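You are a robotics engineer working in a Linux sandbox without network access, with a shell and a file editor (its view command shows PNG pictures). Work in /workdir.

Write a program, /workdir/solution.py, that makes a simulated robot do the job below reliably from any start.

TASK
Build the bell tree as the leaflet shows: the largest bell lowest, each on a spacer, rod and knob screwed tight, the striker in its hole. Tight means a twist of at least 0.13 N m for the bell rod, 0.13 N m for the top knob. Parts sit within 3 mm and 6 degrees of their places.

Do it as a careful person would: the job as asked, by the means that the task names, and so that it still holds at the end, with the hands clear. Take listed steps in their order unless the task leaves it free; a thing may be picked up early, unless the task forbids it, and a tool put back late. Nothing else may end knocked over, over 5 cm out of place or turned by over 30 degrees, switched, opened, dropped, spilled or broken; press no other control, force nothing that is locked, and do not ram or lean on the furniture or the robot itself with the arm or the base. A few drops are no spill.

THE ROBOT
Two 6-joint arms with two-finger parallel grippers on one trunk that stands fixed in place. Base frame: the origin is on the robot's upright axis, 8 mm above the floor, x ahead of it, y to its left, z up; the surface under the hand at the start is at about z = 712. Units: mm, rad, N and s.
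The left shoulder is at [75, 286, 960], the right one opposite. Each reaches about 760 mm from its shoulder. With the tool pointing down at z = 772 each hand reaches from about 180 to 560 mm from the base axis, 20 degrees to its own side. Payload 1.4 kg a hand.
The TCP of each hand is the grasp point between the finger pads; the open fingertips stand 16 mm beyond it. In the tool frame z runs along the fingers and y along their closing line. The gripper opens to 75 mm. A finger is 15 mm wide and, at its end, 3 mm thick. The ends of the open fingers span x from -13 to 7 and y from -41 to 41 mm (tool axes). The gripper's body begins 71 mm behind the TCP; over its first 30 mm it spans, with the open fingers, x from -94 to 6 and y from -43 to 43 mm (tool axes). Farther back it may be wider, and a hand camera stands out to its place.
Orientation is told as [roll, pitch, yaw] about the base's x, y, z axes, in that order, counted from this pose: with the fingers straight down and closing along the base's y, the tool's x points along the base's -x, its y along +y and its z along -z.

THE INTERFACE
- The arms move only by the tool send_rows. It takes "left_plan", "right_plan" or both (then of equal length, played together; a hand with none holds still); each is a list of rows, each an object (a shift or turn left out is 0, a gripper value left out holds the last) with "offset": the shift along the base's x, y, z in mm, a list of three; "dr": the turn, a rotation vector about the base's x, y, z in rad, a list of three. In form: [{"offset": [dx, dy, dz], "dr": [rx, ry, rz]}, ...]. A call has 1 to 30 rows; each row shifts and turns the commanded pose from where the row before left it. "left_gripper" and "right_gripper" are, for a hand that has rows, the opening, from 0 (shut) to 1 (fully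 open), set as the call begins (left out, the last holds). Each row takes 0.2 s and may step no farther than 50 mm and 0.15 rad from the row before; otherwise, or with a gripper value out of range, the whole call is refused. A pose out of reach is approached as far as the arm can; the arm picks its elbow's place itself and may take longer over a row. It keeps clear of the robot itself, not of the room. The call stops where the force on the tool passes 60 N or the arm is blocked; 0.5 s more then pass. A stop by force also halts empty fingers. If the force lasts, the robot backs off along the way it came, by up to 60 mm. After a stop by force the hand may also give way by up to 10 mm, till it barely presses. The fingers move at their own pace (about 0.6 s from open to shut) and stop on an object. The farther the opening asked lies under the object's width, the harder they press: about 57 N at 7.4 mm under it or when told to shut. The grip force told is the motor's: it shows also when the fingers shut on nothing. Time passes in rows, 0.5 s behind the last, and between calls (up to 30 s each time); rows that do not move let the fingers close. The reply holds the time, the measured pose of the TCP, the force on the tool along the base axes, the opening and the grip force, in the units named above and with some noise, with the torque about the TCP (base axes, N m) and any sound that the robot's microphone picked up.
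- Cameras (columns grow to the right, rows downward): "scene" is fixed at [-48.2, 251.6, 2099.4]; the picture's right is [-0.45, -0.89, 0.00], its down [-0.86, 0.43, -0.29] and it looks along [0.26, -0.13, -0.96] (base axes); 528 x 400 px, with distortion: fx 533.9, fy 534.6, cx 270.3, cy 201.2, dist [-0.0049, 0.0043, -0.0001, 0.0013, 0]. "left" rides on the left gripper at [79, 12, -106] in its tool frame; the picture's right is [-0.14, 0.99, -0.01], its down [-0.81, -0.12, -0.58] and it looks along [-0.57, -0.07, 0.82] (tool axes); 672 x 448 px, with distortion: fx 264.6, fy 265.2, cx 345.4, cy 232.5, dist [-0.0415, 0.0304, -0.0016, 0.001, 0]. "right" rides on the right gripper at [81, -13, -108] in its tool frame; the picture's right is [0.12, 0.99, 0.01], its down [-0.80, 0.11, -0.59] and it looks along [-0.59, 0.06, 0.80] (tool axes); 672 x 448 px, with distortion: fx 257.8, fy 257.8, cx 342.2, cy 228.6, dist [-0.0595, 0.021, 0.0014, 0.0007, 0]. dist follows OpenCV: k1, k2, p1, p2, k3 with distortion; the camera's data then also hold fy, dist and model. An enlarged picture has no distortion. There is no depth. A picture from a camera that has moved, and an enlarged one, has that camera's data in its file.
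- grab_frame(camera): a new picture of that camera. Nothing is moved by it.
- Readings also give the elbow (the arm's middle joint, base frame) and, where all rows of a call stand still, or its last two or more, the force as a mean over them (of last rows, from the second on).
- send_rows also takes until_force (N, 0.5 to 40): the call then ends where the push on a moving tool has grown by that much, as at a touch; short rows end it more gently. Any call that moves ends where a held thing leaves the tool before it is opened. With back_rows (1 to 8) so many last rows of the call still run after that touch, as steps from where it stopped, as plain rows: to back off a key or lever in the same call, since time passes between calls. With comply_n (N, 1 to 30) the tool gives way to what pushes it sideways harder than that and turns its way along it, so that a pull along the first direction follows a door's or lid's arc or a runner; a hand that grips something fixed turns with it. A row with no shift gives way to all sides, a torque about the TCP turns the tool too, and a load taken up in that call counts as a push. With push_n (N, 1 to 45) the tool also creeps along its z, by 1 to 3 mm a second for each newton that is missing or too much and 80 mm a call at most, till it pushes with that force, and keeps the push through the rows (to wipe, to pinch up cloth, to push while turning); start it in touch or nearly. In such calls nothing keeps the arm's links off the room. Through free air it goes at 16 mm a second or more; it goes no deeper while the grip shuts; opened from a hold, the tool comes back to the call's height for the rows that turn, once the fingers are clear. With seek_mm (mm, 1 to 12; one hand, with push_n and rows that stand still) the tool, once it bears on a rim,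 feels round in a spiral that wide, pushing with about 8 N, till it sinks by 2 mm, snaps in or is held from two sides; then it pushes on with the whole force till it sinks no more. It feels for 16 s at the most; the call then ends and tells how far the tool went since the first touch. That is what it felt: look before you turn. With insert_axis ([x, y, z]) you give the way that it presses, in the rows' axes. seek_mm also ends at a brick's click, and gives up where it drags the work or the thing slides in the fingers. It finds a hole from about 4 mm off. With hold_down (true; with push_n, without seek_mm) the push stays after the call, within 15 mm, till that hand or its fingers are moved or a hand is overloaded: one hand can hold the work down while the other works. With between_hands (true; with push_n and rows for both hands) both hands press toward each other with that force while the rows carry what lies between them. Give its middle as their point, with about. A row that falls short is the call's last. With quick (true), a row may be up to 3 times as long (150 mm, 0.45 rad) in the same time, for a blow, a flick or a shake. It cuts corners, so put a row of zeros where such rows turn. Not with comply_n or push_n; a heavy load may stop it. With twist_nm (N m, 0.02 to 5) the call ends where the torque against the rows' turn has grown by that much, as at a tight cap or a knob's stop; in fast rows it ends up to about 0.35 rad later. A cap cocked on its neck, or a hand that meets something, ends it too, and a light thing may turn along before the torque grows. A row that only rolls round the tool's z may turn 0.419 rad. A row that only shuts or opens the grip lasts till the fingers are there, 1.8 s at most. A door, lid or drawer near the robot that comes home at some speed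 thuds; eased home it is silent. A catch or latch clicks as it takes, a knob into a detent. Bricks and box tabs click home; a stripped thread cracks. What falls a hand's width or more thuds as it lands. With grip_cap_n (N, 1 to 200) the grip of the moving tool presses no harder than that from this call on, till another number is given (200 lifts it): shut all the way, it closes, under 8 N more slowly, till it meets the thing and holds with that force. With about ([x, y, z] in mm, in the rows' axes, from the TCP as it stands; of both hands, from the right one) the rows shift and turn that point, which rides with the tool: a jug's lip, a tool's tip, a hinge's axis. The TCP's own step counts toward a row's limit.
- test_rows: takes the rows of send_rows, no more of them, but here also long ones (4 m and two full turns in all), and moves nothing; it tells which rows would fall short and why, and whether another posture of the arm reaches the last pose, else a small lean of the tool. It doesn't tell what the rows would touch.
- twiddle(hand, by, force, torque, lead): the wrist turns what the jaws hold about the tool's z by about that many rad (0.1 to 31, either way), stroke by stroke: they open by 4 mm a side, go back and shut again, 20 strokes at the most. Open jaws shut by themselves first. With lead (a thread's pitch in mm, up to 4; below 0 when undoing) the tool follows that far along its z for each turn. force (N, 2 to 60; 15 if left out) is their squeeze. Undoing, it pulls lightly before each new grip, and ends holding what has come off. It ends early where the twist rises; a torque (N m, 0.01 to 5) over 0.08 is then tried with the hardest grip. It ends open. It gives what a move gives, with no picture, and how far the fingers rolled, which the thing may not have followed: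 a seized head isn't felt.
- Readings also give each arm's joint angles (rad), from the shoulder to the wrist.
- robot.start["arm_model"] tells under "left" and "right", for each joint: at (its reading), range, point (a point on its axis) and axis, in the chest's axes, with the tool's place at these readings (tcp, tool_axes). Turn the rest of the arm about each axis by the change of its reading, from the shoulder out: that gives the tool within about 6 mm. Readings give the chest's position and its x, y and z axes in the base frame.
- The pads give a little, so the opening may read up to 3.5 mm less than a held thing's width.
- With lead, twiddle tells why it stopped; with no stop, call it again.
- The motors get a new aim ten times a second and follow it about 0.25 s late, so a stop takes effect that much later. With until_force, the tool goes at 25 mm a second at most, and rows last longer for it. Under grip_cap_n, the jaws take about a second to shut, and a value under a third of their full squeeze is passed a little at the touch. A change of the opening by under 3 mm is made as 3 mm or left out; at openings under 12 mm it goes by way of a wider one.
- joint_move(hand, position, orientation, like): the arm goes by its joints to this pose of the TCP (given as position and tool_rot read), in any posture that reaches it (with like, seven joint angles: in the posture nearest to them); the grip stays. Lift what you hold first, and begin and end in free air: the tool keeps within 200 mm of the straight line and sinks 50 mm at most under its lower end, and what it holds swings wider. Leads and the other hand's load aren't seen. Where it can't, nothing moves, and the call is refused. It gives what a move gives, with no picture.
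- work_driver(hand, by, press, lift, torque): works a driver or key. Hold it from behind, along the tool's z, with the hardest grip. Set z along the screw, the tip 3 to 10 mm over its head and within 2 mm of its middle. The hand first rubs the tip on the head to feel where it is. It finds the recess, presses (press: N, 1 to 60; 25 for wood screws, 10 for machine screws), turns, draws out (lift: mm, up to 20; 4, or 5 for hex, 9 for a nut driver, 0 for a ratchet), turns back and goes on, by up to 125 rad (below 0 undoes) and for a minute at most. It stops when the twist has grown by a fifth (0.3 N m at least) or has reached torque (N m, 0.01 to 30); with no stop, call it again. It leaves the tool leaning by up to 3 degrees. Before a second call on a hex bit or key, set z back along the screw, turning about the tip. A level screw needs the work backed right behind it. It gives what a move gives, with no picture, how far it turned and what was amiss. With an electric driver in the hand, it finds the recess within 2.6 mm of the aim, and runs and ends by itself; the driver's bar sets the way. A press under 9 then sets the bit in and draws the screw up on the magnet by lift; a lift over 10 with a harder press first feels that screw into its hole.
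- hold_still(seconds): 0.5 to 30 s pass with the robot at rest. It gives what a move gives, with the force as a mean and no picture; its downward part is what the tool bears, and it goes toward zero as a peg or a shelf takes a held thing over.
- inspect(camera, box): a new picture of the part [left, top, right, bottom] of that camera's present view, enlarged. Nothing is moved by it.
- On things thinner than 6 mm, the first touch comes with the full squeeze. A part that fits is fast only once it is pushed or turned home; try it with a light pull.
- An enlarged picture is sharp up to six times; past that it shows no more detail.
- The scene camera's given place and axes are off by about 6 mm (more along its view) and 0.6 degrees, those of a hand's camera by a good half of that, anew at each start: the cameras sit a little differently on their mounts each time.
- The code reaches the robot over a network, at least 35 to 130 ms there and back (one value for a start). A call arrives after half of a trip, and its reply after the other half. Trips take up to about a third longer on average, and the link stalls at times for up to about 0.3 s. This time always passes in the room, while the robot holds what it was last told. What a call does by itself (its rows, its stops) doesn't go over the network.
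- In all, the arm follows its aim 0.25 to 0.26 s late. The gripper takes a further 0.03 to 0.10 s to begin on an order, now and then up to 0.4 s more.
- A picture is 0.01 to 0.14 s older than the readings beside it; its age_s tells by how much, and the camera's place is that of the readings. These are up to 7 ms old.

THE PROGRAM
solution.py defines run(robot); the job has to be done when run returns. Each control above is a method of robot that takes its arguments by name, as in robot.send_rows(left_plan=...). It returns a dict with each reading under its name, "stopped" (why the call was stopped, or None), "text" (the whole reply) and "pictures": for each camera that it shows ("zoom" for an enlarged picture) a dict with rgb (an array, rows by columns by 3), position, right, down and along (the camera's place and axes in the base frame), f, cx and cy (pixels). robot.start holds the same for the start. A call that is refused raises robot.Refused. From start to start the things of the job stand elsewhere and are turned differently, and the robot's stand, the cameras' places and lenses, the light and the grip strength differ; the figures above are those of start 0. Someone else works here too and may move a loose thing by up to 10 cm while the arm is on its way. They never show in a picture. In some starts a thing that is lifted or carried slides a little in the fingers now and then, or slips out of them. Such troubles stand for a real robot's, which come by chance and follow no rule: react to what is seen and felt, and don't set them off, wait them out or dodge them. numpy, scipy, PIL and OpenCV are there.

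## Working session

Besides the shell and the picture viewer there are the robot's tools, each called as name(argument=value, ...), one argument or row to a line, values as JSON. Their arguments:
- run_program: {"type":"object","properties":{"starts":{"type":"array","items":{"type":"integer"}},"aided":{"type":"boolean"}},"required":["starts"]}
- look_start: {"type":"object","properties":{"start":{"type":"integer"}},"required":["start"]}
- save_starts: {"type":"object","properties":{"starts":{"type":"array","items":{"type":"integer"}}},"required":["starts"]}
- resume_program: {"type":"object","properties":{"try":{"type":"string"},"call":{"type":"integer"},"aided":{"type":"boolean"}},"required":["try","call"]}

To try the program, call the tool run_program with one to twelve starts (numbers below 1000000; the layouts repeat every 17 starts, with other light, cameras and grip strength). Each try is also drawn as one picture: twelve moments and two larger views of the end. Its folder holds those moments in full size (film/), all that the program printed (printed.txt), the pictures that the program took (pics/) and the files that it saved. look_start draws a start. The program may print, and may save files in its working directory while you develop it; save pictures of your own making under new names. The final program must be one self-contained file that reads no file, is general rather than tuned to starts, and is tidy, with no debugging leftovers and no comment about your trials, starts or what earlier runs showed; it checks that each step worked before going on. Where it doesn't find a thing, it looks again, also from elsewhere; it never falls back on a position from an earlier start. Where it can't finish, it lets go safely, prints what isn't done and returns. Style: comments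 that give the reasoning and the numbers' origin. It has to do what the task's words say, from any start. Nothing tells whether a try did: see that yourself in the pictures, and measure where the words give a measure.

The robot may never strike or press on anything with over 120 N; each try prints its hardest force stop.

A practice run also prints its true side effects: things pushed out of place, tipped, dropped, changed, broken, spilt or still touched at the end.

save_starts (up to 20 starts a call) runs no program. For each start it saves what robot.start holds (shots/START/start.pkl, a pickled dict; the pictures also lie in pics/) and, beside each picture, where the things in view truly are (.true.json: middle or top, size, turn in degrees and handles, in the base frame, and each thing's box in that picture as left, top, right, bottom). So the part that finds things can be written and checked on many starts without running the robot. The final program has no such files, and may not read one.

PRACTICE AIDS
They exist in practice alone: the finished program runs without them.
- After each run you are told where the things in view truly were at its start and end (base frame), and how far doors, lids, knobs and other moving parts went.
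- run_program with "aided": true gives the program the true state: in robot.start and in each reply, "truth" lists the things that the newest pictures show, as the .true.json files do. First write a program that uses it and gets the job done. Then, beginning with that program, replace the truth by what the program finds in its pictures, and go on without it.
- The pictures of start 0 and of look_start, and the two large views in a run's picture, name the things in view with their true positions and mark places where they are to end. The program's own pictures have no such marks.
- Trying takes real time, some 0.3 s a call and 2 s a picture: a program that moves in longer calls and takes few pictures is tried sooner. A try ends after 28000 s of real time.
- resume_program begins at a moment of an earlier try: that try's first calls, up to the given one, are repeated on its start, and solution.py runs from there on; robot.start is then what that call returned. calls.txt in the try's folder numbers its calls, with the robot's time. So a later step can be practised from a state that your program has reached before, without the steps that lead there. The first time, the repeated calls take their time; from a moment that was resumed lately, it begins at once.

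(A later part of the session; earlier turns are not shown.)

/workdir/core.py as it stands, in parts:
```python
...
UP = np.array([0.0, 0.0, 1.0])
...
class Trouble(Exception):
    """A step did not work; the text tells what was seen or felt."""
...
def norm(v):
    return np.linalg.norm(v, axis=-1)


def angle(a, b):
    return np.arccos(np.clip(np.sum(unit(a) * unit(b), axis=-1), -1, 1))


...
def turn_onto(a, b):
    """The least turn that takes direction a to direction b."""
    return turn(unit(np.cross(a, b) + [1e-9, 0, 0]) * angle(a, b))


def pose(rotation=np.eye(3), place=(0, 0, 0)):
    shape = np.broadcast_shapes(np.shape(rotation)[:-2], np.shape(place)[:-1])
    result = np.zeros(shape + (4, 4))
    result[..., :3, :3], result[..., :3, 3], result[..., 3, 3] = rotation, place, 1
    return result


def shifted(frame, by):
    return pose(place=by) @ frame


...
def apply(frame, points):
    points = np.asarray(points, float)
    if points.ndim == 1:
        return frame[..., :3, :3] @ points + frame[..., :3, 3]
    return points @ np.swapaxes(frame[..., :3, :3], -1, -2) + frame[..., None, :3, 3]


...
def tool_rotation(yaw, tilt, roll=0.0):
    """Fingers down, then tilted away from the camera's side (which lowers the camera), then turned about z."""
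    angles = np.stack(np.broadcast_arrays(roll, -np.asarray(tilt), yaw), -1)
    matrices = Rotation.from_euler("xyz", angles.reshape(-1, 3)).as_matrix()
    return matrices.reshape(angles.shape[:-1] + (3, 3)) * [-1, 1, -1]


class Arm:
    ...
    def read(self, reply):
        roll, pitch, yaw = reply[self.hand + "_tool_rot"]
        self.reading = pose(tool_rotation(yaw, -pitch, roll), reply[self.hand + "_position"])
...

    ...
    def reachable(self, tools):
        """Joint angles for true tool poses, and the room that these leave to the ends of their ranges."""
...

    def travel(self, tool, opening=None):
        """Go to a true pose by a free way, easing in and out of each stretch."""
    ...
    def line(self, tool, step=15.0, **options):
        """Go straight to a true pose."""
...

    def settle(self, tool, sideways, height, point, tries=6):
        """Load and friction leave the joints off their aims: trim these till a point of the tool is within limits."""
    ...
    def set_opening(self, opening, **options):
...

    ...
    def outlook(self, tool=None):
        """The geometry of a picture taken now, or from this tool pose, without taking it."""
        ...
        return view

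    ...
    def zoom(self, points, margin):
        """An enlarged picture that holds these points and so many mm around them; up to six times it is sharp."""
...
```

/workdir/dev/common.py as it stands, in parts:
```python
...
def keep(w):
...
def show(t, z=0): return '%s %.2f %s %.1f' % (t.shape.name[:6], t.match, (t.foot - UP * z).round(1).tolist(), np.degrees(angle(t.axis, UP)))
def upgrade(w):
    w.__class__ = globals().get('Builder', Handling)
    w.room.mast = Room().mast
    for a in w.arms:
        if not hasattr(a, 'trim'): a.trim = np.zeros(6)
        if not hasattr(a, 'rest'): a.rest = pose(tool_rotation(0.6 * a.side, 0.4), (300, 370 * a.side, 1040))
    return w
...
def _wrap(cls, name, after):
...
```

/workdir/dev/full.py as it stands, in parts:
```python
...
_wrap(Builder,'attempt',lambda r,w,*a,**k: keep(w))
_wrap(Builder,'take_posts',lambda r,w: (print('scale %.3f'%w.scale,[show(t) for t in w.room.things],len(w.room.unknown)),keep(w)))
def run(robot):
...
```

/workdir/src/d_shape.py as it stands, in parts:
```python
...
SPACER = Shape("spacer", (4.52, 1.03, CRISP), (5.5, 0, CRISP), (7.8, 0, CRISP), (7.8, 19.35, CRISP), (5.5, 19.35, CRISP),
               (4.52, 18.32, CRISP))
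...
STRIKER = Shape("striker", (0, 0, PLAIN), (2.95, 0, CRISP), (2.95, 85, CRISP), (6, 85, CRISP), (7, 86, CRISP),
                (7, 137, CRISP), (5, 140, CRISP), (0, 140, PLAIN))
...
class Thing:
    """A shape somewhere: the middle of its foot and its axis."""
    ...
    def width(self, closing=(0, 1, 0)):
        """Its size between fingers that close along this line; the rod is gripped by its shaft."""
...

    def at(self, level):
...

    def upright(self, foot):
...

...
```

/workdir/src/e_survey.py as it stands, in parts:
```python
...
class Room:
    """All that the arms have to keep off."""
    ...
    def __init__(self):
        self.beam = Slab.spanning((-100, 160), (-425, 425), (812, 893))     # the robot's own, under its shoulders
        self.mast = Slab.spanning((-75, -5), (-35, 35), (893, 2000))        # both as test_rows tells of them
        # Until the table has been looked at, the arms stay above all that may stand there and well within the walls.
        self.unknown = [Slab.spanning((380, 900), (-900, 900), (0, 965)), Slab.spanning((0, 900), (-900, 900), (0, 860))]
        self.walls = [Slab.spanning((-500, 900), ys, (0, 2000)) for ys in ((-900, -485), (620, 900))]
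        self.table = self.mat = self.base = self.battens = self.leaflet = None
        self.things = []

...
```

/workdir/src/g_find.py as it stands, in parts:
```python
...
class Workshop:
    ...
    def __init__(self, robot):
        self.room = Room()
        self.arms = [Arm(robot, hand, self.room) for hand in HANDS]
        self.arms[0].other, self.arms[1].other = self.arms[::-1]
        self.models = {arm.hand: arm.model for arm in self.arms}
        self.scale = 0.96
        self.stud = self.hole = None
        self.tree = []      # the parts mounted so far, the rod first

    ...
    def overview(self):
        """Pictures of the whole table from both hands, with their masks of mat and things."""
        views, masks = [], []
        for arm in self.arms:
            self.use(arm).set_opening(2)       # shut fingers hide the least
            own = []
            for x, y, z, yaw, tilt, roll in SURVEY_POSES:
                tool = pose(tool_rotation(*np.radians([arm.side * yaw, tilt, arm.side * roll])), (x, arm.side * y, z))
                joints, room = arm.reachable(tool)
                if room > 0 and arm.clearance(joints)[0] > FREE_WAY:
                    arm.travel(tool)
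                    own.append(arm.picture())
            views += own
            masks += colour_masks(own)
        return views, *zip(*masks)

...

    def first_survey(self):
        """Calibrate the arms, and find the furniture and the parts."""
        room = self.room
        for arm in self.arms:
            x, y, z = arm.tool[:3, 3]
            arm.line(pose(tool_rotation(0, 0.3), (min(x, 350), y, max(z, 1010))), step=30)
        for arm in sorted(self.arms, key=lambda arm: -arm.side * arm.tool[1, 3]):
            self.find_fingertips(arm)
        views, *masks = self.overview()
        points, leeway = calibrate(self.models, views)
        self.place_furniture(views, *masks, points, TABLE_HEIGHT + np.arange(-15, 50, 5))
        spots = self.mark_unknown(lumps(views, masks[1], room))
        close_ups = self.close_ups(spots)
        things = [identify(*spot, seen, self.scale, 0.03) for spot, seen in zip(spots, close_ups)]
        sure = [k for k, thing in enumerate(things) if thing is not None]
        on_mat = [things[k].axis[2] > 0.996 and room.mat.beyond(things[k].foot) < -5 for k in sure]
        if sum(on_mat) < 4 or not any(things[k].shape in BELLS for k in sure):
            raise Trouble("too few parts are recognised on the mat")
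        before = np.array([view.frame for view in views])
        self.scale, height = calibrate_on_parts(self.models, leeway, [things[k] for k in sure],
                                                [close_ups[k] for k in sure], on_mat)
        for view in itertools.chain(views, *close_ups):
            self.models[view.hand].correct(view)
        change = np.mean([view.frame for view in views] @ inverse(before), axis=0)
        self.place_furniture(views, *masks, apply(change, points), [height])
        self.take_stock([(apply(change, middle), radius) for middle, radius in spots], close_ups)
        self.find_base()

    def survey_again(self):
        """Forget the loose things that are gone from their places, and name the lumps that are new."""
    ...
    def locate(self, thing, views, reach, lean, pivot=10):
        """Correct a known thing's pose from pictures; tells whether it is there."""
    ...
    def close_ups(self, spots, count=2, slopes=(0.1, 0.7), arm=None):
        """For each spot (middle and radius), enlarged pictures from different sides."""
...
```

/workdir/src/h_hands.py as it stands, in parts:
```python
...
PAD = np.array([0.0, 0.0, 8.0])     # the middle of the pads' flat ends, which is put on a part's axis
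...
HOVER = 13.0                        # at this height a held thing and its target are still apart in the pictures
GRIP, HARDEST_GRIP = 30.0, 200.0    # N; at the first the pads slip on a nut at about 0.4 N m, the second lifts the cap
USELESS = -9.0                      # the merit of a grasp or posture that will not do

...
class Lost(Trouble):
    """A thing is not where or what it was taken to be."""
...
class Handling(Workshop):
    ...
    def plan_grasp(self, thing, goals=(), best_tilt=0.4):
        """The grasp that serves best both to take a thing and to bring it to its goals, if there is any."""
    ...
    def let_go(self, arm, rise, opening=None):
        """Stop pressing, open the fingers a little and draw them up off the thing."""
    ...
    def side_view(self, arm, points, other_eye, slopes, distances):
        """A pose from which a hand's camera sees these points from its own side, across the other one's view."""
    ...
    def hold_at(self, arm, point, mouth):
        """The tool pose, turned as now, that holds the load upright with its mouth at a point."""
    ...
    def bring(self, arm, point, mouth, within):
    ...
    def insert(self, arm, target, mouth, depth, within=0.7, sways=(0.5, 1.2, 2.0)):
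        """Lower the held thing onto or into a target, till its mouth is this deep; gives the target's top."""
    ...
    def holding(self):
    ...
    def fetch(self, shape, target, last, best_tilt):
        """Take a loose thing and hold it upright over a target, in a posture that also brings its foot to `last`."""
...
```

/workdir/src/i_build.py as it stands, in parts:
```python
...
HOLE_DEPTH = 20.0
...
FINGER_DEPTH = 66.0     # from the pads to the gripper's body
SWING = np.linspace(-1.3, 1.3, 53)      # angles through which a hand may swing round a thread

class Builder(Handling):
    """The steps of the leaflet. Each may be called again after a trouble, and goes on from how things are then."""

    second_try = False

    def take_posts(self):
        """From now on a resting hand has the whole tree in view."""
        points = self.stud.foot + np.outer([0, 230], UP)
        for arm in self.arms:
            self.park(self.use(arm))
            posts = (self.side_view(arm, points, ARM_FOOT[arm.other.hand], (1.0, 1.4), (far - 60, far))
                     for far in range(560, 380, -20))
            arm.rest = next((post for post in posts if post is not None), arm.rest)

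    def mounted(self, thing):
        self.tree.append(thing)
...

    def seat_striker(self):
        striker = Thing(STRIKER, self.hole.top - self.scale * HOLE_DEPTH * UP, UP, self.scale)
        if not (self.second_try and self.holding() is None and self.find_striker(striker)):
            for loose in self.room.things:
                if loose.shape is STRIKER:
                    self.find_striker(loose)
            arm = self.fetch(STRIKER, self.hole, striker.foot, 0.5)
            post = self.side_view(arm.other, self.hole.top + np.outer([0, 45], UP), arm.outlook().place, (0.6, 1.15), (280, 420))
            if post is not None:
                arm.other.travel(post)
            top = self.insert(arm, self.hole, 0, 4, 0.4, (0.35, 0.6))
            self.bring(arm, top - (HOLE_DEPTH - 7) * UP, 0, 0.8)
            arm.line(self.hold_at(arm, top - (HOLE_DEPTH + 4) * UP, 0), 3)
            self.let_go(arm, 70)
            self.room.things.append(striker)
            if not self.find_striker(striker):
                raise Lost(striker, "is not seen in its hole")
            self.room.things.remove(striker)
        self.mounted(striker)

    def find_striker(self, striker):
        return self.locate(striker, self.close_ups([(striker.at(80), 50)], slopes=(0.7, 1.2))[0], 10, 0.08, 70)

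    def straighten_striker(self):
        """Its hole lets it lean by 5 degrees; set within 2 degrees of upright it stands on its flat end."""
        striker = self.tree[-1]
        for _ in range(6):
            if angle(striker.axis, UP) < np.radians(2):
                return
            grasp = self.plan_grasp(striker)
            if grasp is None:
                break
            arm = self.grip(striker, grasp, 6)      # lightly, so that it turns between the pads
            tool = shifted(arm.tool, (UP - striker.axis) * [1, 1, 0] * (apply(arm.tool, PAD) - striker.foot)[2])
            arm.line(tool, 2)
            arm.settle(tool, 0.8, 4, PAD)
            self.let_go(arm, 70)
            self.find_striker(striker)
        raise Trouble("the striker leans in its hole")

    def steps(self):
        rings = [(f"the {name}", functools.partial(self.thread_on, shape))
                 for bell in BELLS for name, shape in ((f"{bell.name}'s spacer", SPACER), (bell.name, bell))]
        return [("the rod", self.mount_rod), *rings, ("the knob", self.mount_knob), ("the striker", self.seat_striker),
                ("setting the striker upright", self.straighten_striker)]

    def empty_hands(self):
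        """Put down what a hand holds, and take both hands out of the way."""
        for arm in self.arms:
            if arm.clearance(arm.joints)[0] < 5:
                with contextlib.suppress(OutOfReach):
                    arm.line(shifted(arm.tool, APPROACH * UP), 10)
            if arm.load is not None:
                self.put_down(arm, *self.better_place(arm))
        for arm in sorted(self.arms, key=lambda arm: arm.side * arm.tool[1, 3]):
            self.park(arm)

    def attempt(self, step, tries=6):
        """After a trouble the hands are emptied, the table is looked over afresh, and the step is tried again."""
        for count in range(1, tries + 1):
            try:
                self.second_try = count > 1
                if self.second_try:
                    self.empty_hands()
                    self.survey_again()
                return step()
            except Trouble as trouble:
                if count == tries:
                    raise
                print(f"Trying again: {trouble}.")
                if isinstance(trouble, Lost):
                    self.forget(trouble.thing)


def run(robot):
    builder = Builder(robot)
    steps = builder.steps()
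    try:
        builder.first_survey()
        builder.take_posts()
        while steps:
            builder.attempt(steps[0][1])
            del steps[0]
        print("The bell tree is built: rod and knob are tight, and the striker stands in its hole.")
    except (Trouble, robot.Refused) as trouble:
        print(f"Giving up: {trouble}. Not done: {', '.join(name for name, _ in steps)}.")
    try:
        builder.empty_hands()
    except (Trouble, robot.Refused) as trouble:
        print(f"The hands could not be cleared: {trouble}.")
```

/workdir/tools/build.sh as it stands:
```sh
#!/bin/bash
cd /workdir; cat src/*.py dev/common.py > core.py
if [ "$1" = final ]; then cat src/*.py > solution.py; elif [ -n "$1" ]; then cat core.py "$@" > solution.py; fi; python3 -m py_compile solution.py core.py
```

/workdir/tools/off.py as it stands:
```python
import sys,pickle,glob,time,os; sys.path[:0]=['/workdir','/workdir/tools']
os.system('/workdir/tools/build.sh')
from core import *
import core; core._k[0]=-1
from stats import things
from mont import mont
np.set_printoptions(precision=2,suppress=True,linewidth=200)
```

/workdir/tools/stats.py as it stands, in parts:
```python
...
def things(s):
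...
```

```bash
cd /workdir
python3 - <<'EOF'
import re
p='src/i_build.py'; s=open(p).read()
a=s.index('    def seat_striker(self):'); b=s.index('    def empty_hands(self):')
s=s[:a]+'''    def find_striker(self, striker):
        return self.locate(striker, self.close_ups([(striker.at(80), 50)], slopes=(0.7, 1.2))[0], 10, 0.08, 70)

    def watch_hole(self, arm):
        """Bring the other hand's camera to where the tree doesn't hide the striker's hole."""
        post = self.side_view(arm.other, self.hole.top + np.outer([0, 55], UP), arm.outlook().place, (0.7, 1.2), (280, 420))
        if post is not None:
            arm.other.travel(post)

    def stand_up(self, arm, striker):
        """The hole lets the striker lean by up to 7 degrees, so it is stood on its flat end. Held lightly, it turns
        between the pads while the hand is shifted till both cameras see it upright."""
        arm.load, tool = None, arm.tool
        arm.set_opening(0, grip_cap_n=LIGHT_GRIP)
        rotation = turn_onto(tool[:3, 1], tool[:3, 1] * [1, 1, 0]) @ tool[:3, :3]
        for _ in range(5):
            views = [camera.zoom([striker.at(20), striker.at(95)], 14) for camera in (arm, arm.other)]
            if not self.locate(striker, views, 10, 0.06, 70) or angle(striker.axis, UP) < UPRIGHT / 2:
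                break
            grip = apply(arm.tool, PAD)
            tool = pose(rotation, grip + (UP - striker.axis) * (grip - striker.foot)[2] - rotation @ PAD)
            arm.line(tool, 2)
            arm.settle(tool, 0.6, 3, PAD)
        # It gets a jolt as the pads come off; fingers that are only just open catch it till it has calmed down.
        for spare in (2, 12):
            arm.set_opening(striker.width() + spare)
        self.let_go(arm, 70, striker.width() + 16)

    def seat_striker(self):
        striker = Thing(STRIKER, self.hole.top - self.scale * HOLE_DEPTH * UP, UP, self.scale)
        if not (self.second_try and self.holding() is None and self.find_striker(striker)):
            for loose in self.room.things:
                if loose.shape is STRIKER:
                    self.find_striker(loose)
            arm = self.fetch(STRIKER, self.hole, striker.foot, 0.5)
            self.watch_hole(arm)
            top = self.insert(arm, self.hole, 0, 4, 0.4, (0.35, 0.6))
            self.bring(arm, top - (HOLE_DEPTH - 7) * UP, 0, 0.8)
            arm.line(self.hold_at(arm, top - (self.scale * HOLE_DEPTH + 2.5) * UP, 0), 3)
            self.stand_up(arm, striker)
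        self.mounted(striker)

    def finish_striker(self):
        if self.tree[-1].shape is not STRIKER:
            self.seat_striker()
        striker = self.tree[-1]
        for _ in range(5):
            if not self.find_striker(striker) or norm(striker.at(self.scale * HOLE_DEPTH) - self.hole.top) > 5:
                raise Lost(striker, "is not seen in its hole")
            if angle(striker.axis, UP) < UPRIGHT:
                return
            grasp = self.plan_grasp(striker)
            if grasp:
                self.watch_hole(self.grip(striker, grasp, LIGHT_GRIP))
                self.stand_up(grasp.arm, striker)
        raise Trouble("the striker leans in its hole")

    def steps(self):
        rings = [(f"the {name}", functools.partial(self.thread_on, shape))
                 for bell in BELLS for name, shape in ((f"{bell.name}'s spacer", SPACER), (bell.name, bell))]
        return [("finding the parts", self.get_ready), ("the rod", self.mount_rod), *rings, ("the knob", self.mount_knob),
                ("the striker", self.finish_striker)]

'''+s[b:]
s=s.replace('''SWING = np''','''UPRIGHT = np.radians(1.3)   # leaning less than this, the striker's middle is within 3 mm of its hole's axis
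SWING = np''')
s=s.replace('''    def take_posts(self):
        """From now on a resting hand has the whole tree in view."""
''','''    def get_ready(self):
        """Survey the table, and choose for each hand a place to rest from which it has the whole tree in view."""
        self.first_survey()
''')
s=s.replace('''            arm.rest = next((post for post in posts if post is not None), arm.rest)
''','''            arm.rest = next((post for post in posts if post is not None), arm.rest)
        self.ready = True
''')
s=s.replace("    second_try = False\n","    ready = second_try = False\n")
s=s.replace('''                    self.empty_hands()
                    self.survey_again()
''','''                    self.empty_hands()
                    if self.ready:
                        self.survey_again()
''')
s=s.replace('''        builder.first_survey()
        builder.take_posts()
''','''        builder.raise_hands()
''')
open(p,'w').write(s)
p='src/h_hands.py'; s=open(p).read()
s=s.replace('''GRIP, HARDEST_GRIP = 30.0, 200.0    # N; at the first the pads slip on a nut at about 0.4 N m, the second lifts the cap
''','''GRIP = 30.0                         # N; with it the pads slip on a nut at about 0.4 N m, which spares the thread
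LIGHT_GRIP, HARDEST_GRIP = 1.0, 200.0
''')
open(p,'w').write(s)
p='src/d_shape.py'; s=open(p).read()
p='src/e_survey.py'; s=open(p).read()
s=s.replace('''        # Until the table has been looked at, the arms stay above all that may stand there and well within the walls.
''','''        self.know_nothing()

    def know_nothing(self):
        """Until the table has been looked at, the arms stay above all that may stand there and well within the walls."""
''')
open(p,'w').write(s)
p='src/g_find.py'; s=open(p).read()
s=s.replace('''    def first_survey(self):
        """Calibrate the arms, and find the furniture and the parts."""
        room = self.room
        for arm in self.arms:
            x, y, z = arm.tool[:3, 3]
            arm.line(pose(tool_rotation(0, 0.3), (min(x, 350), y, max(z, 1010))), step=30)
''','''    def raise_hands(self):
        for arm in self.arms:
            x, y, z = arm.tool[:3, 3]
            arm.line(pose(tool_rotation(0, 0.3), (min(x, 350), y, max(z, 1010))), step=30)

    def first_survey(self):
        """Calibrate the arms, and find the furniture and the parts."""
        room = self.room
        room.know_nothing()
''')
s=s.replace('''        """Pictures of the whole table from both hands, with their masks of mat and things."""
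        views, masks = [], []
''','''        """Pictures of the whole table from both hands, with their masks of mat and things. Each later overview
        is taken from somewhat other places."""
        views, masks, stray = [], [], 20 * (self.overviews > 0)
        self.overviews += 1
''')
s=s.replace('''                joints, room = arm.reachable(tool)
                if room > 0 and arm.clearance''','''                tool = shifted(tool, stray * arm.random.uniform([-1, -1, 0], 1))
                joints, room = arm.reachable(tool)
                if room > 0 and arm.clearance''')
s=s.replace("        self.scale = 0.96\n","        self.scale, self.overviews = 0.96, 0\n")
open(p,'w').write(s)
p='dev/full.py'; s=open(p).read()
s=s.replace("_wrap(Builder,'take_posts',lambda r,w: (print('scale %.3f'%w.scale,[show(t) for t in w.room.things],len(w.room.unknown)),keep(w)))","_wrap(Builder,'get_ready',lambda r,w: print('scale %.3f'%w.scale,[show(t) for t in w.room.things],len(w.room.unknown)))")
open(p,'w').write(s)
p='dev/common.py'; s=open(p).read()
s=s.replace("    w.room.mast = Room().mast\n","    w.room.mast = Room().mast; w.ready = True; w.overviews = getattr(w, 'overviews', 1)\n")
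open(p,'w').write(s)
EOF
grep -n "know_nothing" src/*.py; tools/build.sh dev/full.py; nproc
```

```text
src/e_survey.py:40:        self.know_nothing()
src/e_survey.py:42:    def know_nothing(self):
src/g_find.py:128:        room.know_nothing()
2
```

run_program(
  starts=[85,86,87,90],
)

```text
start 85: the program ran to its end; ended at 1280 s after 607 calls; force stops 0; side effects: none; picture: runs/035_start85/film.png
truly, at the start (base frame, mm): wooden spacer middle [400.0, -337.0, 735.0], turned 26.0 degrees; red banded bell middle [398.0, 272.0, 735.0], turned -94.0 degrees; wooden spacer middle [464.0, -205.0, 735.0], turned 94.0 degrees; orange banded bell middle [227.0, 220.0, 735.0], turned 5.0 degrees; wooden spacer middle [271.0, -290.0, 735.0], turned 55.0 degrees; yellow banded bell middle [501.0, 424.0, 721.0], turned 139.0 degrees; wooden spacer middle [219.0, -346.0, 735.0], turned -160.0 degrees; green banded bell middle [240.0, 70.0, 735.0], turned 165.0 degrees; wooden spacer middle [490.0, -86.0, 735.0], turned 108.0 degrees; teal banded bell middle [560.0, 137.0, 721.0], turned -21.0 degrees; wooden spacer middle [302.0, -205.0, 735.0], turned -177.0 degrees; blue banded bell middle [385.0, 423.0, 728.0], turned -179.0 degrees; wooden spacer middle [294.0, -90.0, 735.0], turned -145.0 degrees; purple banded bell middle [571.0, 371.0, 721.0], turned 101.0 degrees; bell striker middle [445.0, -297.0, 792.0], turned -94.0 degrees; bell rod middle [447.0, -147.0, 822.0], turned -145.0 degrees
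truly, at the end (base frame, mm): wooden spacer middle [400.0, -337.0, 735.0], turned 26.0 degrees; red banded bell middle [398.0, 272.0, 735.0], turned -94.0 degrees; wooden spacer middle [464.0, -205.0, 735.0], turned 94.0 degrees; orange banded bell middle [227.0, 220.0, 735.0], turned 5.0 degrees; wooden spacer middle [271.0, -290.0, 735.0], turned 55.0 degrees; yellow banded bell middle [501.0, 424.0, 721.0], turned 139.0 degrees; wooden spacer middle [219.0, -346.0, 735.0], turned -160.0 degrees; green banded bell middle [240.0, 70.0, 735.0], turned 165.0 degrees; wooden spacer middle [490.0, -86.0, 735.0], turned 108.0 degrees; teal banded bell middle [560.0, 137.0, 721.0], turned -21.0 degrees; wooden spacer middle [302.0, -205.0, 735.0], turned -177.0 degrees; blue banded bell middle [385.0, 423.0, 728.0], turned -179.0 degrees; wooden spacer middle [294.0, -90.0, 735.0], turned -145.0 degrees; purple banded bell middle [571.0, 371.0, 721.0], turned 101.0 degrees; bell striker middle [445.0, -298.0, 792.0], turned -94.0 degrees; bell rod middle [406.0, -6.0, 846.0], turned 171.0 degrees

start 86: the program ran to its end; ended at 1519 s after 713 calls; force stops 0; side effects: bell base tipped; bell board was pushed out of place; picture: runs/035_start86/film.png
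truly, at the start (base frame, mm): wooden spacer middle [343.0, -176.0, 733.0], turned -25.0 degrees; red banded bell middle [353.0, 400.0, 732.0], turned -84.0 degrees; wooden spacer middle [350.0, -262.0, 733.0], turned 52.0 degrees; orange banded bell middle [216.0, 141.0, 732.0], turned -12.0 degrees; wooden spacer middle [305.0, -3.0, 733.0], turned 106.0 degrees; yellow banded bell middle [419.0, 488.0, 732.0], turned -84.0 degrees; wooden spacer middle [378.0, -24.0, 733.0], turned 122.0 degrees; green banded bell middle [202.0, 248.0, 732.0], turned 107.0 degrees; wooden spacer middle [509.0, -9.0, 733.0], turned 50.0 degrees; teal banded bell middle [551.0, 102.0, 719.0], turned -35.0 degrees; wooden spacer middle [306.0, -117.0, 733.0], turned 142.0 degrees; blue banded bell middle [274.0, 538.0, 726.0], turned -92.0 degrees; wooden spacer middle [458.0, -183.0, 733.0], turned -120.0 degrees; purple banded bell middle [428.0, 560.0, 719.0], turned 59.0 degrees; bell striker middle [500.0, -140.0, 789.0], turned -84.0 degrees; bell rod middle [473.0, -7.0, 818.0], turned 53.0 degrees
truly, at the end (base frame, mm): wooden spacer middle [281.0, -43.0, 733.0], turned -25.0 degrees; red banded bell middle [286.0, 533.0, 732.0], turned -84.0 degrees; wooden spacer middle [287.0, -129.0, 733.0], turned 52.0 degrees; wooden spacer middle [241.0, 130.0, 733.0], turned 106.0 degrees; yellow banded bell middle [353.0, 621.0, 732.0], turned -83.0 degrees; wooden spacer middle [315.0, 110.0, 733.0], turned 123.0 degrees; green banded bell middle [137.0, 380.0, 732.0], turned 107.0 degrees; wooden spacer middle [445.0, 125.0, 733.0], turned 50.0 degrees; teal banded bell middle [551.0, 102.0, 719.0], turned -35.0 degrees; wooden spacer middle [243.0, 16.0, 733.0], turned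 142.0 degrees; wooden spacer middle [395.0, -49.0, 733.0], turned -120.0 degrees; purple banded bell middle [387.0, 693.0, 719.0], turned -16.0 degrees; bell striker middle [432.0, -2.0, 789.0], turned -106.0 degrees; bell rod middle [333.0, 459.0, 761.0], turned 101.0 degrees; top knob middle [204.0, 283.0, 734.0], turned -7.0 degrees; bell tree base middle [350.0, 370.0, 807.0], turned 101.0 degrees

start 87: the program ran to its end; ended at 1479 s after 685 calls; force stops 0; side effects: none; picture: runs/035_start87/film.png
truly, at the start (base frame, mm): wooden spacer middle [411.0, -276.0, 745.0], turned -86.0 degrees; red banded bell middle [424.0, 285.0, 745.0], turned -95.0 degrees; wooden spacer middle [473.0, -310.0, 745.0], turned 131.0 degrees; orange banded bell middle [232.0, 127.0, 742.0], turned -162.0 degrees; wooden spacer middle [278.0, -343.0, 745.0], turned 32.0 degrees; yellow banded bell middle [605.0, 309.0, 732.0], turned 117.0 degrees; wooden spacer middle [307.0, -98.0, 745.0], turned 62.0 degrees; green banded bell middle [236.0, -15.0, 745.0], turned -65.0 degrees; wooden spacer middle [450.0, -384.0, 745.0], turned -140.0 degrees; teal banded bell middle [566.0, 98.0, 732.0], turned 49.0 degrees; wooden spacer middle [306.0, -245.0, 745.0], turned -68.0 degrees; blue banded bell middle [394.0, 373.0, 745.0], turned -95.0 degrees; wooden spacer middle [240.0, -188.0, 745.0], turned 41.0 degrees; purple banded bell middle [524.0, 39.0, 745.0], turned 72.0 degrees; bell striker middle [464.0, -274.0, 802.0], turned -95.0 degrees; bell rod middle [449.0, -152.0, 831.0], turned 16.0 degrees
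truly, at the end (base frame, mm): wooden spacer middle [411.0, -276.0, 745.0], turned -86.0 degrees; red banded bell middle [430.0, 11.0, 793.0], turned -132.0 degrees; wooden spacer middle [473.0, -310.0, 745.0], turned 131.0 degrees; orange banded bell middle [232.0, 127.0, 742.0], turned -162.0 degrees; wooden spacer middle [429.0, 12.0, 811.0], turned 129.0 degrees; yellow banded bell middle [605.0, 309.0, 732.0], turned 117.0 degrees; wooden spacer middle [307.0, -98.0, 745.0], turned 62.0 degrees; green banded bell middle [236.0, -15.0, 745.0], turned -65.0 degrees; wooden spacer middle [450.0, -384.0, 745.0], turned -140.0 degrees; teal banded bell middle [566.0, 98.0, 732.0], turned 49.0 degrees; wooden spacer middle [306.0, -245.0, 745.0], turned -68.0 degrees; blue banded bell middle [394.0, 373.0, 745.0], turned -95.0 degrees; purple banded bell middle [524.0, 39.0, 745.0], turned 72.0 degrees; bell striker middle [465.0, -275.0, 802.0], turned -95.0 degrees; bell rod middle [429.0, 12.0, 853.0], turned -61.0 degrees; top knob middle [339.0, 85.0, 746.0], turned 96.0 degrees

start 90: the program ran to its end; ended at 1372 s after 663 calls; force stops 0; side effects: none; picture: runs/035_start90/film.png
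truly, at the start (base frame, mm): wooden spacer middle [605.0, -12.0, 731.0], turned -102.0 degrees; red banded bell middle [288.0, 100.0, 744.0], turned -121.0 degrees; wooden spacer middle [514.0, -13.0, 745.0], turned -156.0 degrees; orange banded bell middle [230.0, 325.0, 741.0], turned -6.0 degrees; wooden spacer middle [363.0, 58.0, 745.0], turned -91.0 degrees; yellow banded bell middle [592.0, 387.0, 730.0], turned -58.0 degrees; wooden spacer middle [440.0, -253.0, 745.0], turned 168.0 degrees; green banded bell middle [365.0, 207.0, 744.0], turned -108.0 degrees; wooden spacer middle [591.0, -127.0, 745.0], turned -76.0 degrees; teal banded bell middle [539.0, 238.0, 744.0], turned -46.0 degrees; wooden spacer middle [501.0, -220.0, 745.0], turned 137.0 degrees; blue banded bell middle [362.0, 488.0, 744.0], turned -84.0 degrees; wooden spacer middle [281.0, 11.0, 745.0], turned 124.0 degrees; purple banded bell middle [500.0, 403.0, 744.0], turned -84.0 degrees; bell striker middle [560.0, -166.0, 804.0], turned -84.0 degrees; bell rod middle [553.0, -64.0, 834.0], turned -9.0 degrees
truly, at the end (base frame, mm): wooden spacer middle [605.0, -12.0, 731.0], turned -102.0 degrees; red banded bell middle [468.0, 121.0, 795.0], turned -91.0 degrees; wooden spacer middle [514.0, -13.0, 745.0], turned -156.0 degrees; orange banded bell middle [230.0, 325.0, 740.0], turned -6.0 degrees; wooden spacer middle [468.0, 122.0, 814.0], turned -103.0 degrees; yellow banded bell middle [592.0, 387.0, 730.0], turned -58.0 degrees; wooden spacer middle [440.0, -253.0, 745.0], turned 168.0 degrees; green banded bell middle [365.0, 207.0, 744.0], turned -108.0 degrees; wooden spacer middle [591.0, -127.0, 745.0], turned -76.0 degrees; teal banded bell middle [539.0,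 238.0, 744.0], turned -46.0 degrees; wooden spacer middle [501.0, -220.0, 745.0], turned 137.0 degrees; blue banded bell middle [362.0, 488.0, 744.0], turned -84.0 degrees; purple banded bell middle [500.0, 402.0, 744.0], turned -84.0 degrees; bell striker middle [562.0, -166.0, 804.0], turned -84.0 degrees; bell rod middle [468.0, 122.0, 858.0], turned 100.0 degrees; top knob middle [280.0, 182.0, 746.0], turned 53.0 degrees
```

```bash
cd /workdir; for s in 85 86; do echo "=== $s"; cut -c1-330 runs/035_start$s/printed.txt | grep -v '^ *$' | head -70; done
```

```text
=== 85
scale 0.958 ['red be 0.92 [388.5, 282.0, 731.2] 0.3', 'orange 0.89 [218.9, 226.6, 729.8] 0.3', 'yellow 0.90 [488.8, 436.1, 718.3] 0.2', 'green  0.91 [235.0, 75.4, 730.5] 0.1', 'blue b 0.88 [371.9, 428.2, 726.5] 25.1', 'purple 0.84 [560.0, 385.0, 718.9] 0.2', 'teal b 0.91 [554.5, 150.3, 717.7] 0.2', 'rod 0.93 [448.7, -135.3, 729.
== state 156 t 331
#156 grip rod 0.93 [448.7, -135.3, 729.0] 0.2 right merit 5.0 tilt 65 open 20
  held -0.7 [66.37  0.   39.73]
    l 0.78 0.70 [-5.4 -3.6 13.9] 0.1    r 0.74 0.75 [-4.9 -4.  13. ] 0.3 f9
    l 0.74 0.65 [-0.   0.2 13.5] 0.2    r 0.74 0.74 [-0.   0.1 13.4] 0.2 f13
   aligned [-0.03  0.09 13.4 ] top [ 3.98  4.29 -1.84]
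   in [ 1.3   1.33 -2.14]
 0.06/1.2 0.01 0.00 0.02 0.00 -0.05 0.02 -0.01 0.02 0.03 -0.01 0.06 0.02 0.03 -0.00 -0.01 -> False
Trying again: the hand has no room to turn.
Trying again: the hand has no room to turn.
Trying again: the hand has no room to turn.
Trying again: the hand has no room to turn.
Trying again: the hand has no room to turn.
Giving up: the hand has no room to turn. Not done: the rod, the red bell's spacer, the red bell, the orange bell's spacer, the orange bell, the yellow bell's spacer, the yellow bell, the green bell's spacer, the green bell, the teal bell's spacer, the teal bell, the blue bell's spacer, the blue bell, the purple bell's spacer, th
=== 86
scale 0.941 ['red be 0.94 [337.5, 410.8, 725.9] 0.1', 'orange 0.92 [206.0, 147.0, 725.5] 0.2', 'yellow 0.93 [401.6, 499.7, 726.2] 0.1', 'green  0.89 [189.6, 253.1, 725.8] 0.2', 'blue b 0.89 [254.7, 542.6, 720.6] 26.9', 'purple 0.85 [409.6, 571.5, 712.6] 0.9', 'teal b 0.89 [543.6, 116.2, 712.3] 0.2', 'rod 0.91 [468.4, 3.9, 725.3]
== state 168 t 362
#168 grip rod 0.91 [468.4, 3.9, 725.3] 0.1 left merit 4.9 tilt 65 open 20
  held -0.7 [68.48  0.   38.95]
    r 0.81 0.63 [-2.3  1.9 12. ] 0.3    l 0.74 0.72 [-2.3  1.8 12.4] 0.6 f9
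    r 0.81 0.65 [ 0.6  0.1 13.3] 0.5    l 0.73 0.72 [ 0.5  0.  13.6] 0.1 f13
   aligned [ 0.57 -0.02 13.47] top [ 2.16 -0.12  0.68]
   wiggle 0.5 [-1.06  0.58 -1.99]
   in [-1.06  0.58 -3.99]
 0.01/1.2 0.02 0.02 0.00 0.04 0.02 -0.01 0.01 -0.04 -0.02 0.04 -0.01 -0.03 0.09 0.05 -> False
Trying again: the hand has no room to turn.
Trying again: the hand has no room to turn.
Trying again: the hand has no room to turn.
Trying again: the rod is not on its thread.
Trying again: no rod has been found.
Giving up: no rod has been found. Not done: the rod, the red bell's spacer, the red bell, the orange bell's spacer, the orange bell, the yellow bell's spacer, the yellow bell, the green bell's spacer, the green bell, the teal bell's spacer, the teal bell, the blue bell's spacer, the blue bell, the purple bell's spacer, the purpl
```

View /workdir/runs/035_start86/film.png

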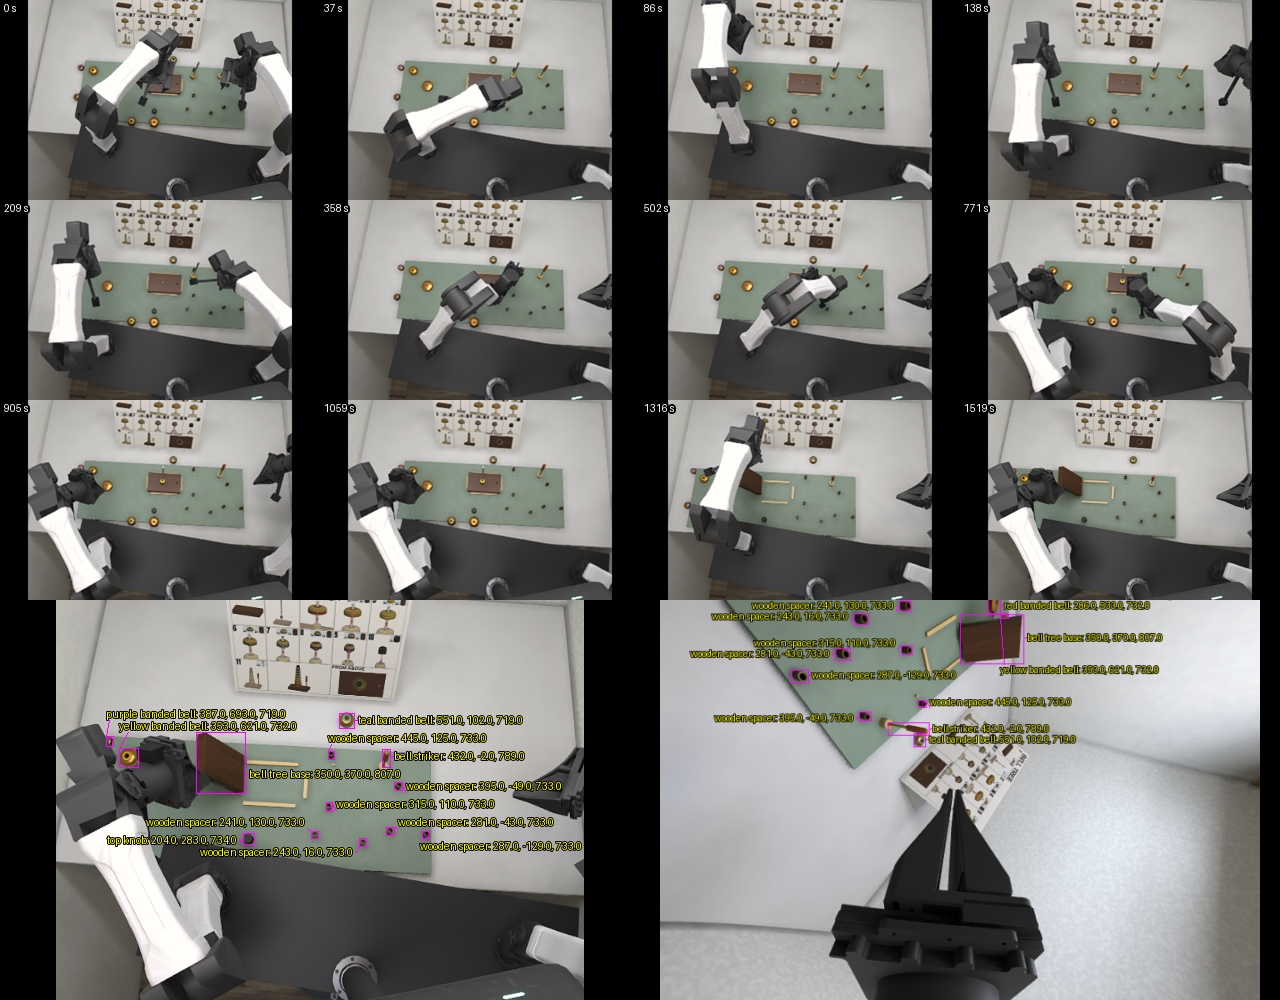

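```bash
cd /workdir && for s in 87 90; do echo "=== $s"; cut -c1-230 runs/035_start$s/printed.txt | grep -v '^ *$' | head -90; done; ls runs/035_start85 runs/035_start86 | tr '\n' ' '; cat tools/offw.py
```

```text
=== 87
scale 0.942 ['red be 0.86 [426.2, 300.0, 735.7] 0.2', 'teal b 0.56 [241.6, 134.9, 732.5] 25.2', 'yellow 0.92 [606.6, 329.7, 723.4] 0.1', 'green  0.89 [247.9, -7.6, 734.4] 0.4', 'blue b 0.91 [393.2, 386.6, 736.1] 0.1', 'purple 0.86
== state 150 t 282
#150 grip rod 0.92 [465.9, -137.0, 734.3] 0.3 right merit 5.0 tilt 65 open 20
  held -0.9 [66.37 -0.   39.44]
    l 0.81 0.68 [-1.4 -1.2 15.2] 0.4    r 0.78 0.71 [-0.4 -0.5 14.3] 0.4 f9
    l 0.81 0.59 [-0.4 -0.8 10.9] 0.3    r 0.78 0.77 [-0.3 -0.8 10.7] 0.0 f13
   aligned [-0.33 -0.87 10.77] top [ 0.36  1.09 -2.02]
   in [-0.7  -0.63 -3.93]
 0.01/1.2 0.03 0.04 0.06 0.05 0.06 0.01 0.06 0.01 0.05 0.04 -0.03 0.05 0.20 -0.00/0.2 -> True
 0.77/1.1 0.02/0.2 -> True
== state 226 t 569
#226 grip spacer 0.85 [257.8, -180.9, 736.5] 0.3 right merit 4.6 tilt 50 open 27
  held -0.6 [12.84 -0.   16.55]
    l 0.68 0.76 [ 2.8  3.  13.4] 1.3    r 0.71 0.74 [ 1.4  0.2 13.3] 1.9 f21
    l 0.67 0.75 [-0.3  1.  14.6] 1.8    r 0.72 0.74 [-1.9 -1.6 14.9] 0.2 f25
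   aligned [ 0.17  0.22 14.03] top [-0.85 -0.85 -1.19]
   in [  0.6    0.54 -11.27]
   seated True 0.73 [-0.26  0.4   2.66] 0.2 f26
== state 256 t 615
#256 grip red be 0.86 [426.2, 300.0, 735.7] 0.2 left merit 4.9 tilt 45 open 67
  look True red be 0.70 [425.8, 299.1, 735.7] 0.5 f28
  held -1.0 [ 9.04 -0.   16.41]
    r 0.80 0.76 [-0.7 -0.9 27.5] 1.0    l 0.62 0.66 [ 1.7 -0.6 25.8] 0.3 f32
   aligned [ 0.35  0.76 26.59] top [-0.25 -0.16 -0.32]
   in [  1.05   0.14 -12.08]
   seated True 0.79 [-0.28  2.47  4.14] 0.8 f33
== state 277 t 652
#277 grip spacer 0.87 [300.5, -334.9, 737.1] 0.2 right merit 4.6 tilt 50 open 27
  held -0.6 [10.23 -0.   17.74]
    l 0.67 0.77 [ 2.4  2.6 14.1] 0.7    r 0.70 0.73 [ 1.3 -0.3 14. ] 2.2 f39
    l 0.66 0.74 [-1.3  1.3 11.2] 1.7    r 0.73 0.74 [-2.5 -1.9 11.2] 0.2 f43
   aligned [-0.37 -0.11 10.43] top [-1.08 -0.68 -0.97]
   wiggle 0.5 [-0.51 -1.2  -5.45]
   in [-0.51 -1.2  -7.45]
   seated True 0.74 [ 0.73 -0.95  0.77] 0.3 f44
== state 309 t 708
Trying again: no orange bell has been found.
   seated False 0.16 [-0.21  0.62 -3.41] 2.2 f45
Trying again: no orange bell has been found.
   seated False 0.13 [ 0.15  0.09 -3.76] 3.8 f46
Trying again: no orange bell has been found.
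   seated False 0.12 [ 0.08 -0.07 -3.99] 2.4 f47
Trying again: no orange bell has been found.
   seated False 0.15 [ 0.7   0.45 -3.57] 2.7 f48
Trying again: no orange bell has been found.
   seated False 0.11 [-0.07  0.06 -4.2 ] 3.0 f49
Giving up: no orange bell has been found. Not done: the orange bell, the yellow bell's spacer, the yellow bell, the green bell's spacer, the green bell, the teal bell's spacer, the teal bell, the blue bell's spacer, the blue bell,
=== 90
scale 0.988 ['red be 0.86 [281.4, 98.0, 740.5] 0.3', 'orange 0.88 [229.0, 325.8, 738.0] 25.7', 'yellow 0.88 [587.1, 385.3, 727.2] 0.2', 'green  0.91 [359.4, 204.4, 740.6] 0.4', 'blue b 0.88 [358.0, 487.1, 741.1] 0.4', 'purple 0.87
== state 150 t 294
#150 grip rod 0.89 [546.3, -66.1, 740.4] 0.4 right merit 5.0 tilt 65 open 20
  look True rod 0.66 [545.6, -66.2, 740.4] 0.4 f3
  held -1.1 [67.5   0.   38.05]
    l 0.77 0.71 [-2.4 -5.5 12.4] 0.5    r 0.71 0.71 [-2.2 -4.8 12.4] 0.1 f9
    l 0.78 0.70 [ 0.9  0.  12.7] 0.8    r 0.72 0.71 [ 0.9  0.6 12.9] 0.3 f13
   aligned [ 0.57  0.29 13.11] top [ 0.7   3.8  -1.37]
   wiggle 0.5 [-1.15 -0.66 -2.75]
   in [-1.15 -0.66 -4.75]
 0.04/1.1 -0.00 0.02 -0.02 0.01 0.04 0.04 0.01 0.02 0.07 0.08 0.07 0.04 0.02 0.01 0.09 0.09 -> False
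 0.21/0.5 0.24/0.9 -0.01/0.2 -> True
== state 236 t 647
#236 grip spacer 0.82 [273.2, 10.0, 742.2] 0.4 left merit 4.9 tilt 50 open 27
  held -0.9 [10.47 -0.   16.34]
    r 0.52 0.54 None 0.8    l 0.66 0.62 [-0.1 -0.2 15.1] 1.8 f21
    r 0.51 0.52 None 1.3    l 0.70 0.64 [ 0.2 -0.  12.7] 0.5 f25
   aligned [ 0.34 -0.07 12.7 ] top [ 0.53 -0.17 -1.76]
   wiggle 0.5 [ 2.2  -2.36  2.26]
   wiggle 1.2 [ 1.48 -2.31  2.26]
   wiggle 2.0 [ 1.66 -3.89  2.35]
    r 0.51 0.52 None 1.7    l 0.63 0.66 [-1.5  0.7 12.9] 1.6 f29
   aligned [-1.38  0.61 12.86] top [ 0.12 -0.33 -1.32]
   wiggle 0.5 [-2.96  2.15 -5.85]
   in [-2.96  2.15 -7.85]
   seated True 0.53 [-1.58  3.46  3.87] 2.0 f30
== state 275 t 735
#275 grip red be 0.86 [281.4, 98.0, 740.5] 0.3 left merit 4.8 tilt 45 open 70
  held -1.9 [ 6.94  0.   17.23]
    r 0.83 0.74 [-0.3 -1.8 28.6] 0.5    l 0.60 0.68 [ 2.2 -1.8 27.6] 0.2 f36
   aligned [ 0.26 -0.97 28.33] top [-0.36  0.34 -1.44]
   in [  0.25  -0.57 -12.16]
   seated True 0.80 [-1.1   3.31  3.23] 1.2 f37
== state 297 t 772
#297 grip spacer 0.88 [356.0, 55.9, 741.4] 0.9 left merit 5.0 tilt 50 open 27
  look True spacer 0.68 [356.1, 55.9, 738.7] 1.6 f39
  held -0.8 [11.84  0.   18.8 ]
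    r 0.58 0.76 [ 2.7 -5.1 17.4] 1.7    l 0.66 0.65 [ 0.7  0.2 16.4] 0.9 f43
    r 0.62 0.76 [-2.2 -3.7 13.8] 2.7    l 0.65 0.63 [-2.  -0.4 12.8] 2.9 f47
    r 0.56 0.76 [-2.1 -2.8 13.6] 1.6    l 0.69 0.63 [-1.9  0.5 12.6] 0.3 f51
   aligned [-0.29 -0.22 12.17] top [-1.03  0.12 -1.31]
   in [  0.81  -0.36 -10.18]
   seated True 0.55 [-1.62  2.93  3.67] 1.3 f52
== state 327 t 814
Trying again: no hand can get at the orange bell.
   seated False 0.14 [ 1.72  0.66 -6.19] 0.8 f53
Trying again: no hand can get at the orange bell.
   seated False 0.18 [ 1.02 -0.14 -7.13] 0.5 f54
Trying again: no hand can get at the orange bell.
   seated False 0.16 [-1.55  0.78 -5.13] 1.3 f55
Trying again: no hand can get at the orange bell.
   seated False 0.15 [ 0.35 -1.12 -7.01] 0.9 f56
Trying again: no hand can get at the orange bell.
   seated False 0.15 [-0.61 -1.37 -7.47] 0.6 f57
Giving up: no hand can get at the orange bell. Not done: the orange bell, the yellow bell's spacer, the yellow bell, the green bell's spacer, the green bell, the teal bell's spacer, the teal bell, the blue bell's spacer, the blue 
runs/035_start85: calls.txt film film.png fit001.jpg fit002.jpg fit003.jpg fit004.jpg fit005.jpg fit006.jpg fit007.jpg fit008.jpg fit009.jpg fit010.jpg fit011.jpg fit012.jpg fit013.jpg fit014.jpg fit015.jpg fit016.jpg fit017.jpg fit018.jpg fit019.jpg fit020.jpg fit021.jpg fit022.jpg fit023.jpg fit024.jpg fit025.jpg pics printed.txt solution.py st156.pkl  runs/035_start86: calls.txt film film.png fit001.jpg fit002.jpg fit003.jpg fit004.jpg fit005.jpg fit006.jpg fit007.jpg fit008.jpg fit009.jpg fit010.jpg fit011.jpg fit012.jpg fit013.jpg fit014.jpg fit015.jpg fit016.jpg fit017.jpg fit018.jpg fit019.jpg fit020.jpg pics printed.txt solution.py st168.pkl from off import *
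def loadw(run,n):
    return load('/workdir/runs/%s/st%d.pkl'%(run,n))
import json
def pic(w,run,n,hand,opening,play=0):
    f=glob.glob('/workdir/runs/%s/pics/%03d_*.json'%(run,n))[0]; d=json.load(open(f)); d['rgb']=cv2.imread(f[:-4]+'png')[...,::-1]
    v=View(d); w.models[hand].register(v,play); v.opening=opening; return v
def first(run): return min(int(f.split('st')[-1][:-4]) for f in glob.glob('/workdir/runs/%s/st*.pkl'%run))
def closeups(w,run,p,rng=slice(8,60)):
    vs=[]
    for f in sorted(glob.glob('/workdir/runs/%s/pics/*_zoom.json'%run),key=lambda f:int(f.split('/')[-1].split('_')[0]))[rng]:
        d=json.load(open(f)); d['rgb']=np.zeros((448,672,3),'u1'); v=View(d); v.opening=2
        w.models[w.arms_by_nearness(p)[0].hand].register(v,0)
        if norm(v.project(p)-v.size/2)<90: v.rgb=cv2.imread(f[:-4]+'png')[...,::-1]; vs.append(v)
    return vs
def grid(ims,cols,wd,out='/workdir/my/a.png'):
    ims=[cv2.resize(i,(wd,wd*2//3),interpolation=cv2.INTER_AREA) for i in ims]; ims+=[0*ims[0]]*(-len(ims)%cols)
    cv2.imwrite(out,np.vstack([np.hstack(ims[k:k+cols]) for k in range(0,len(ims),cols)]))
```

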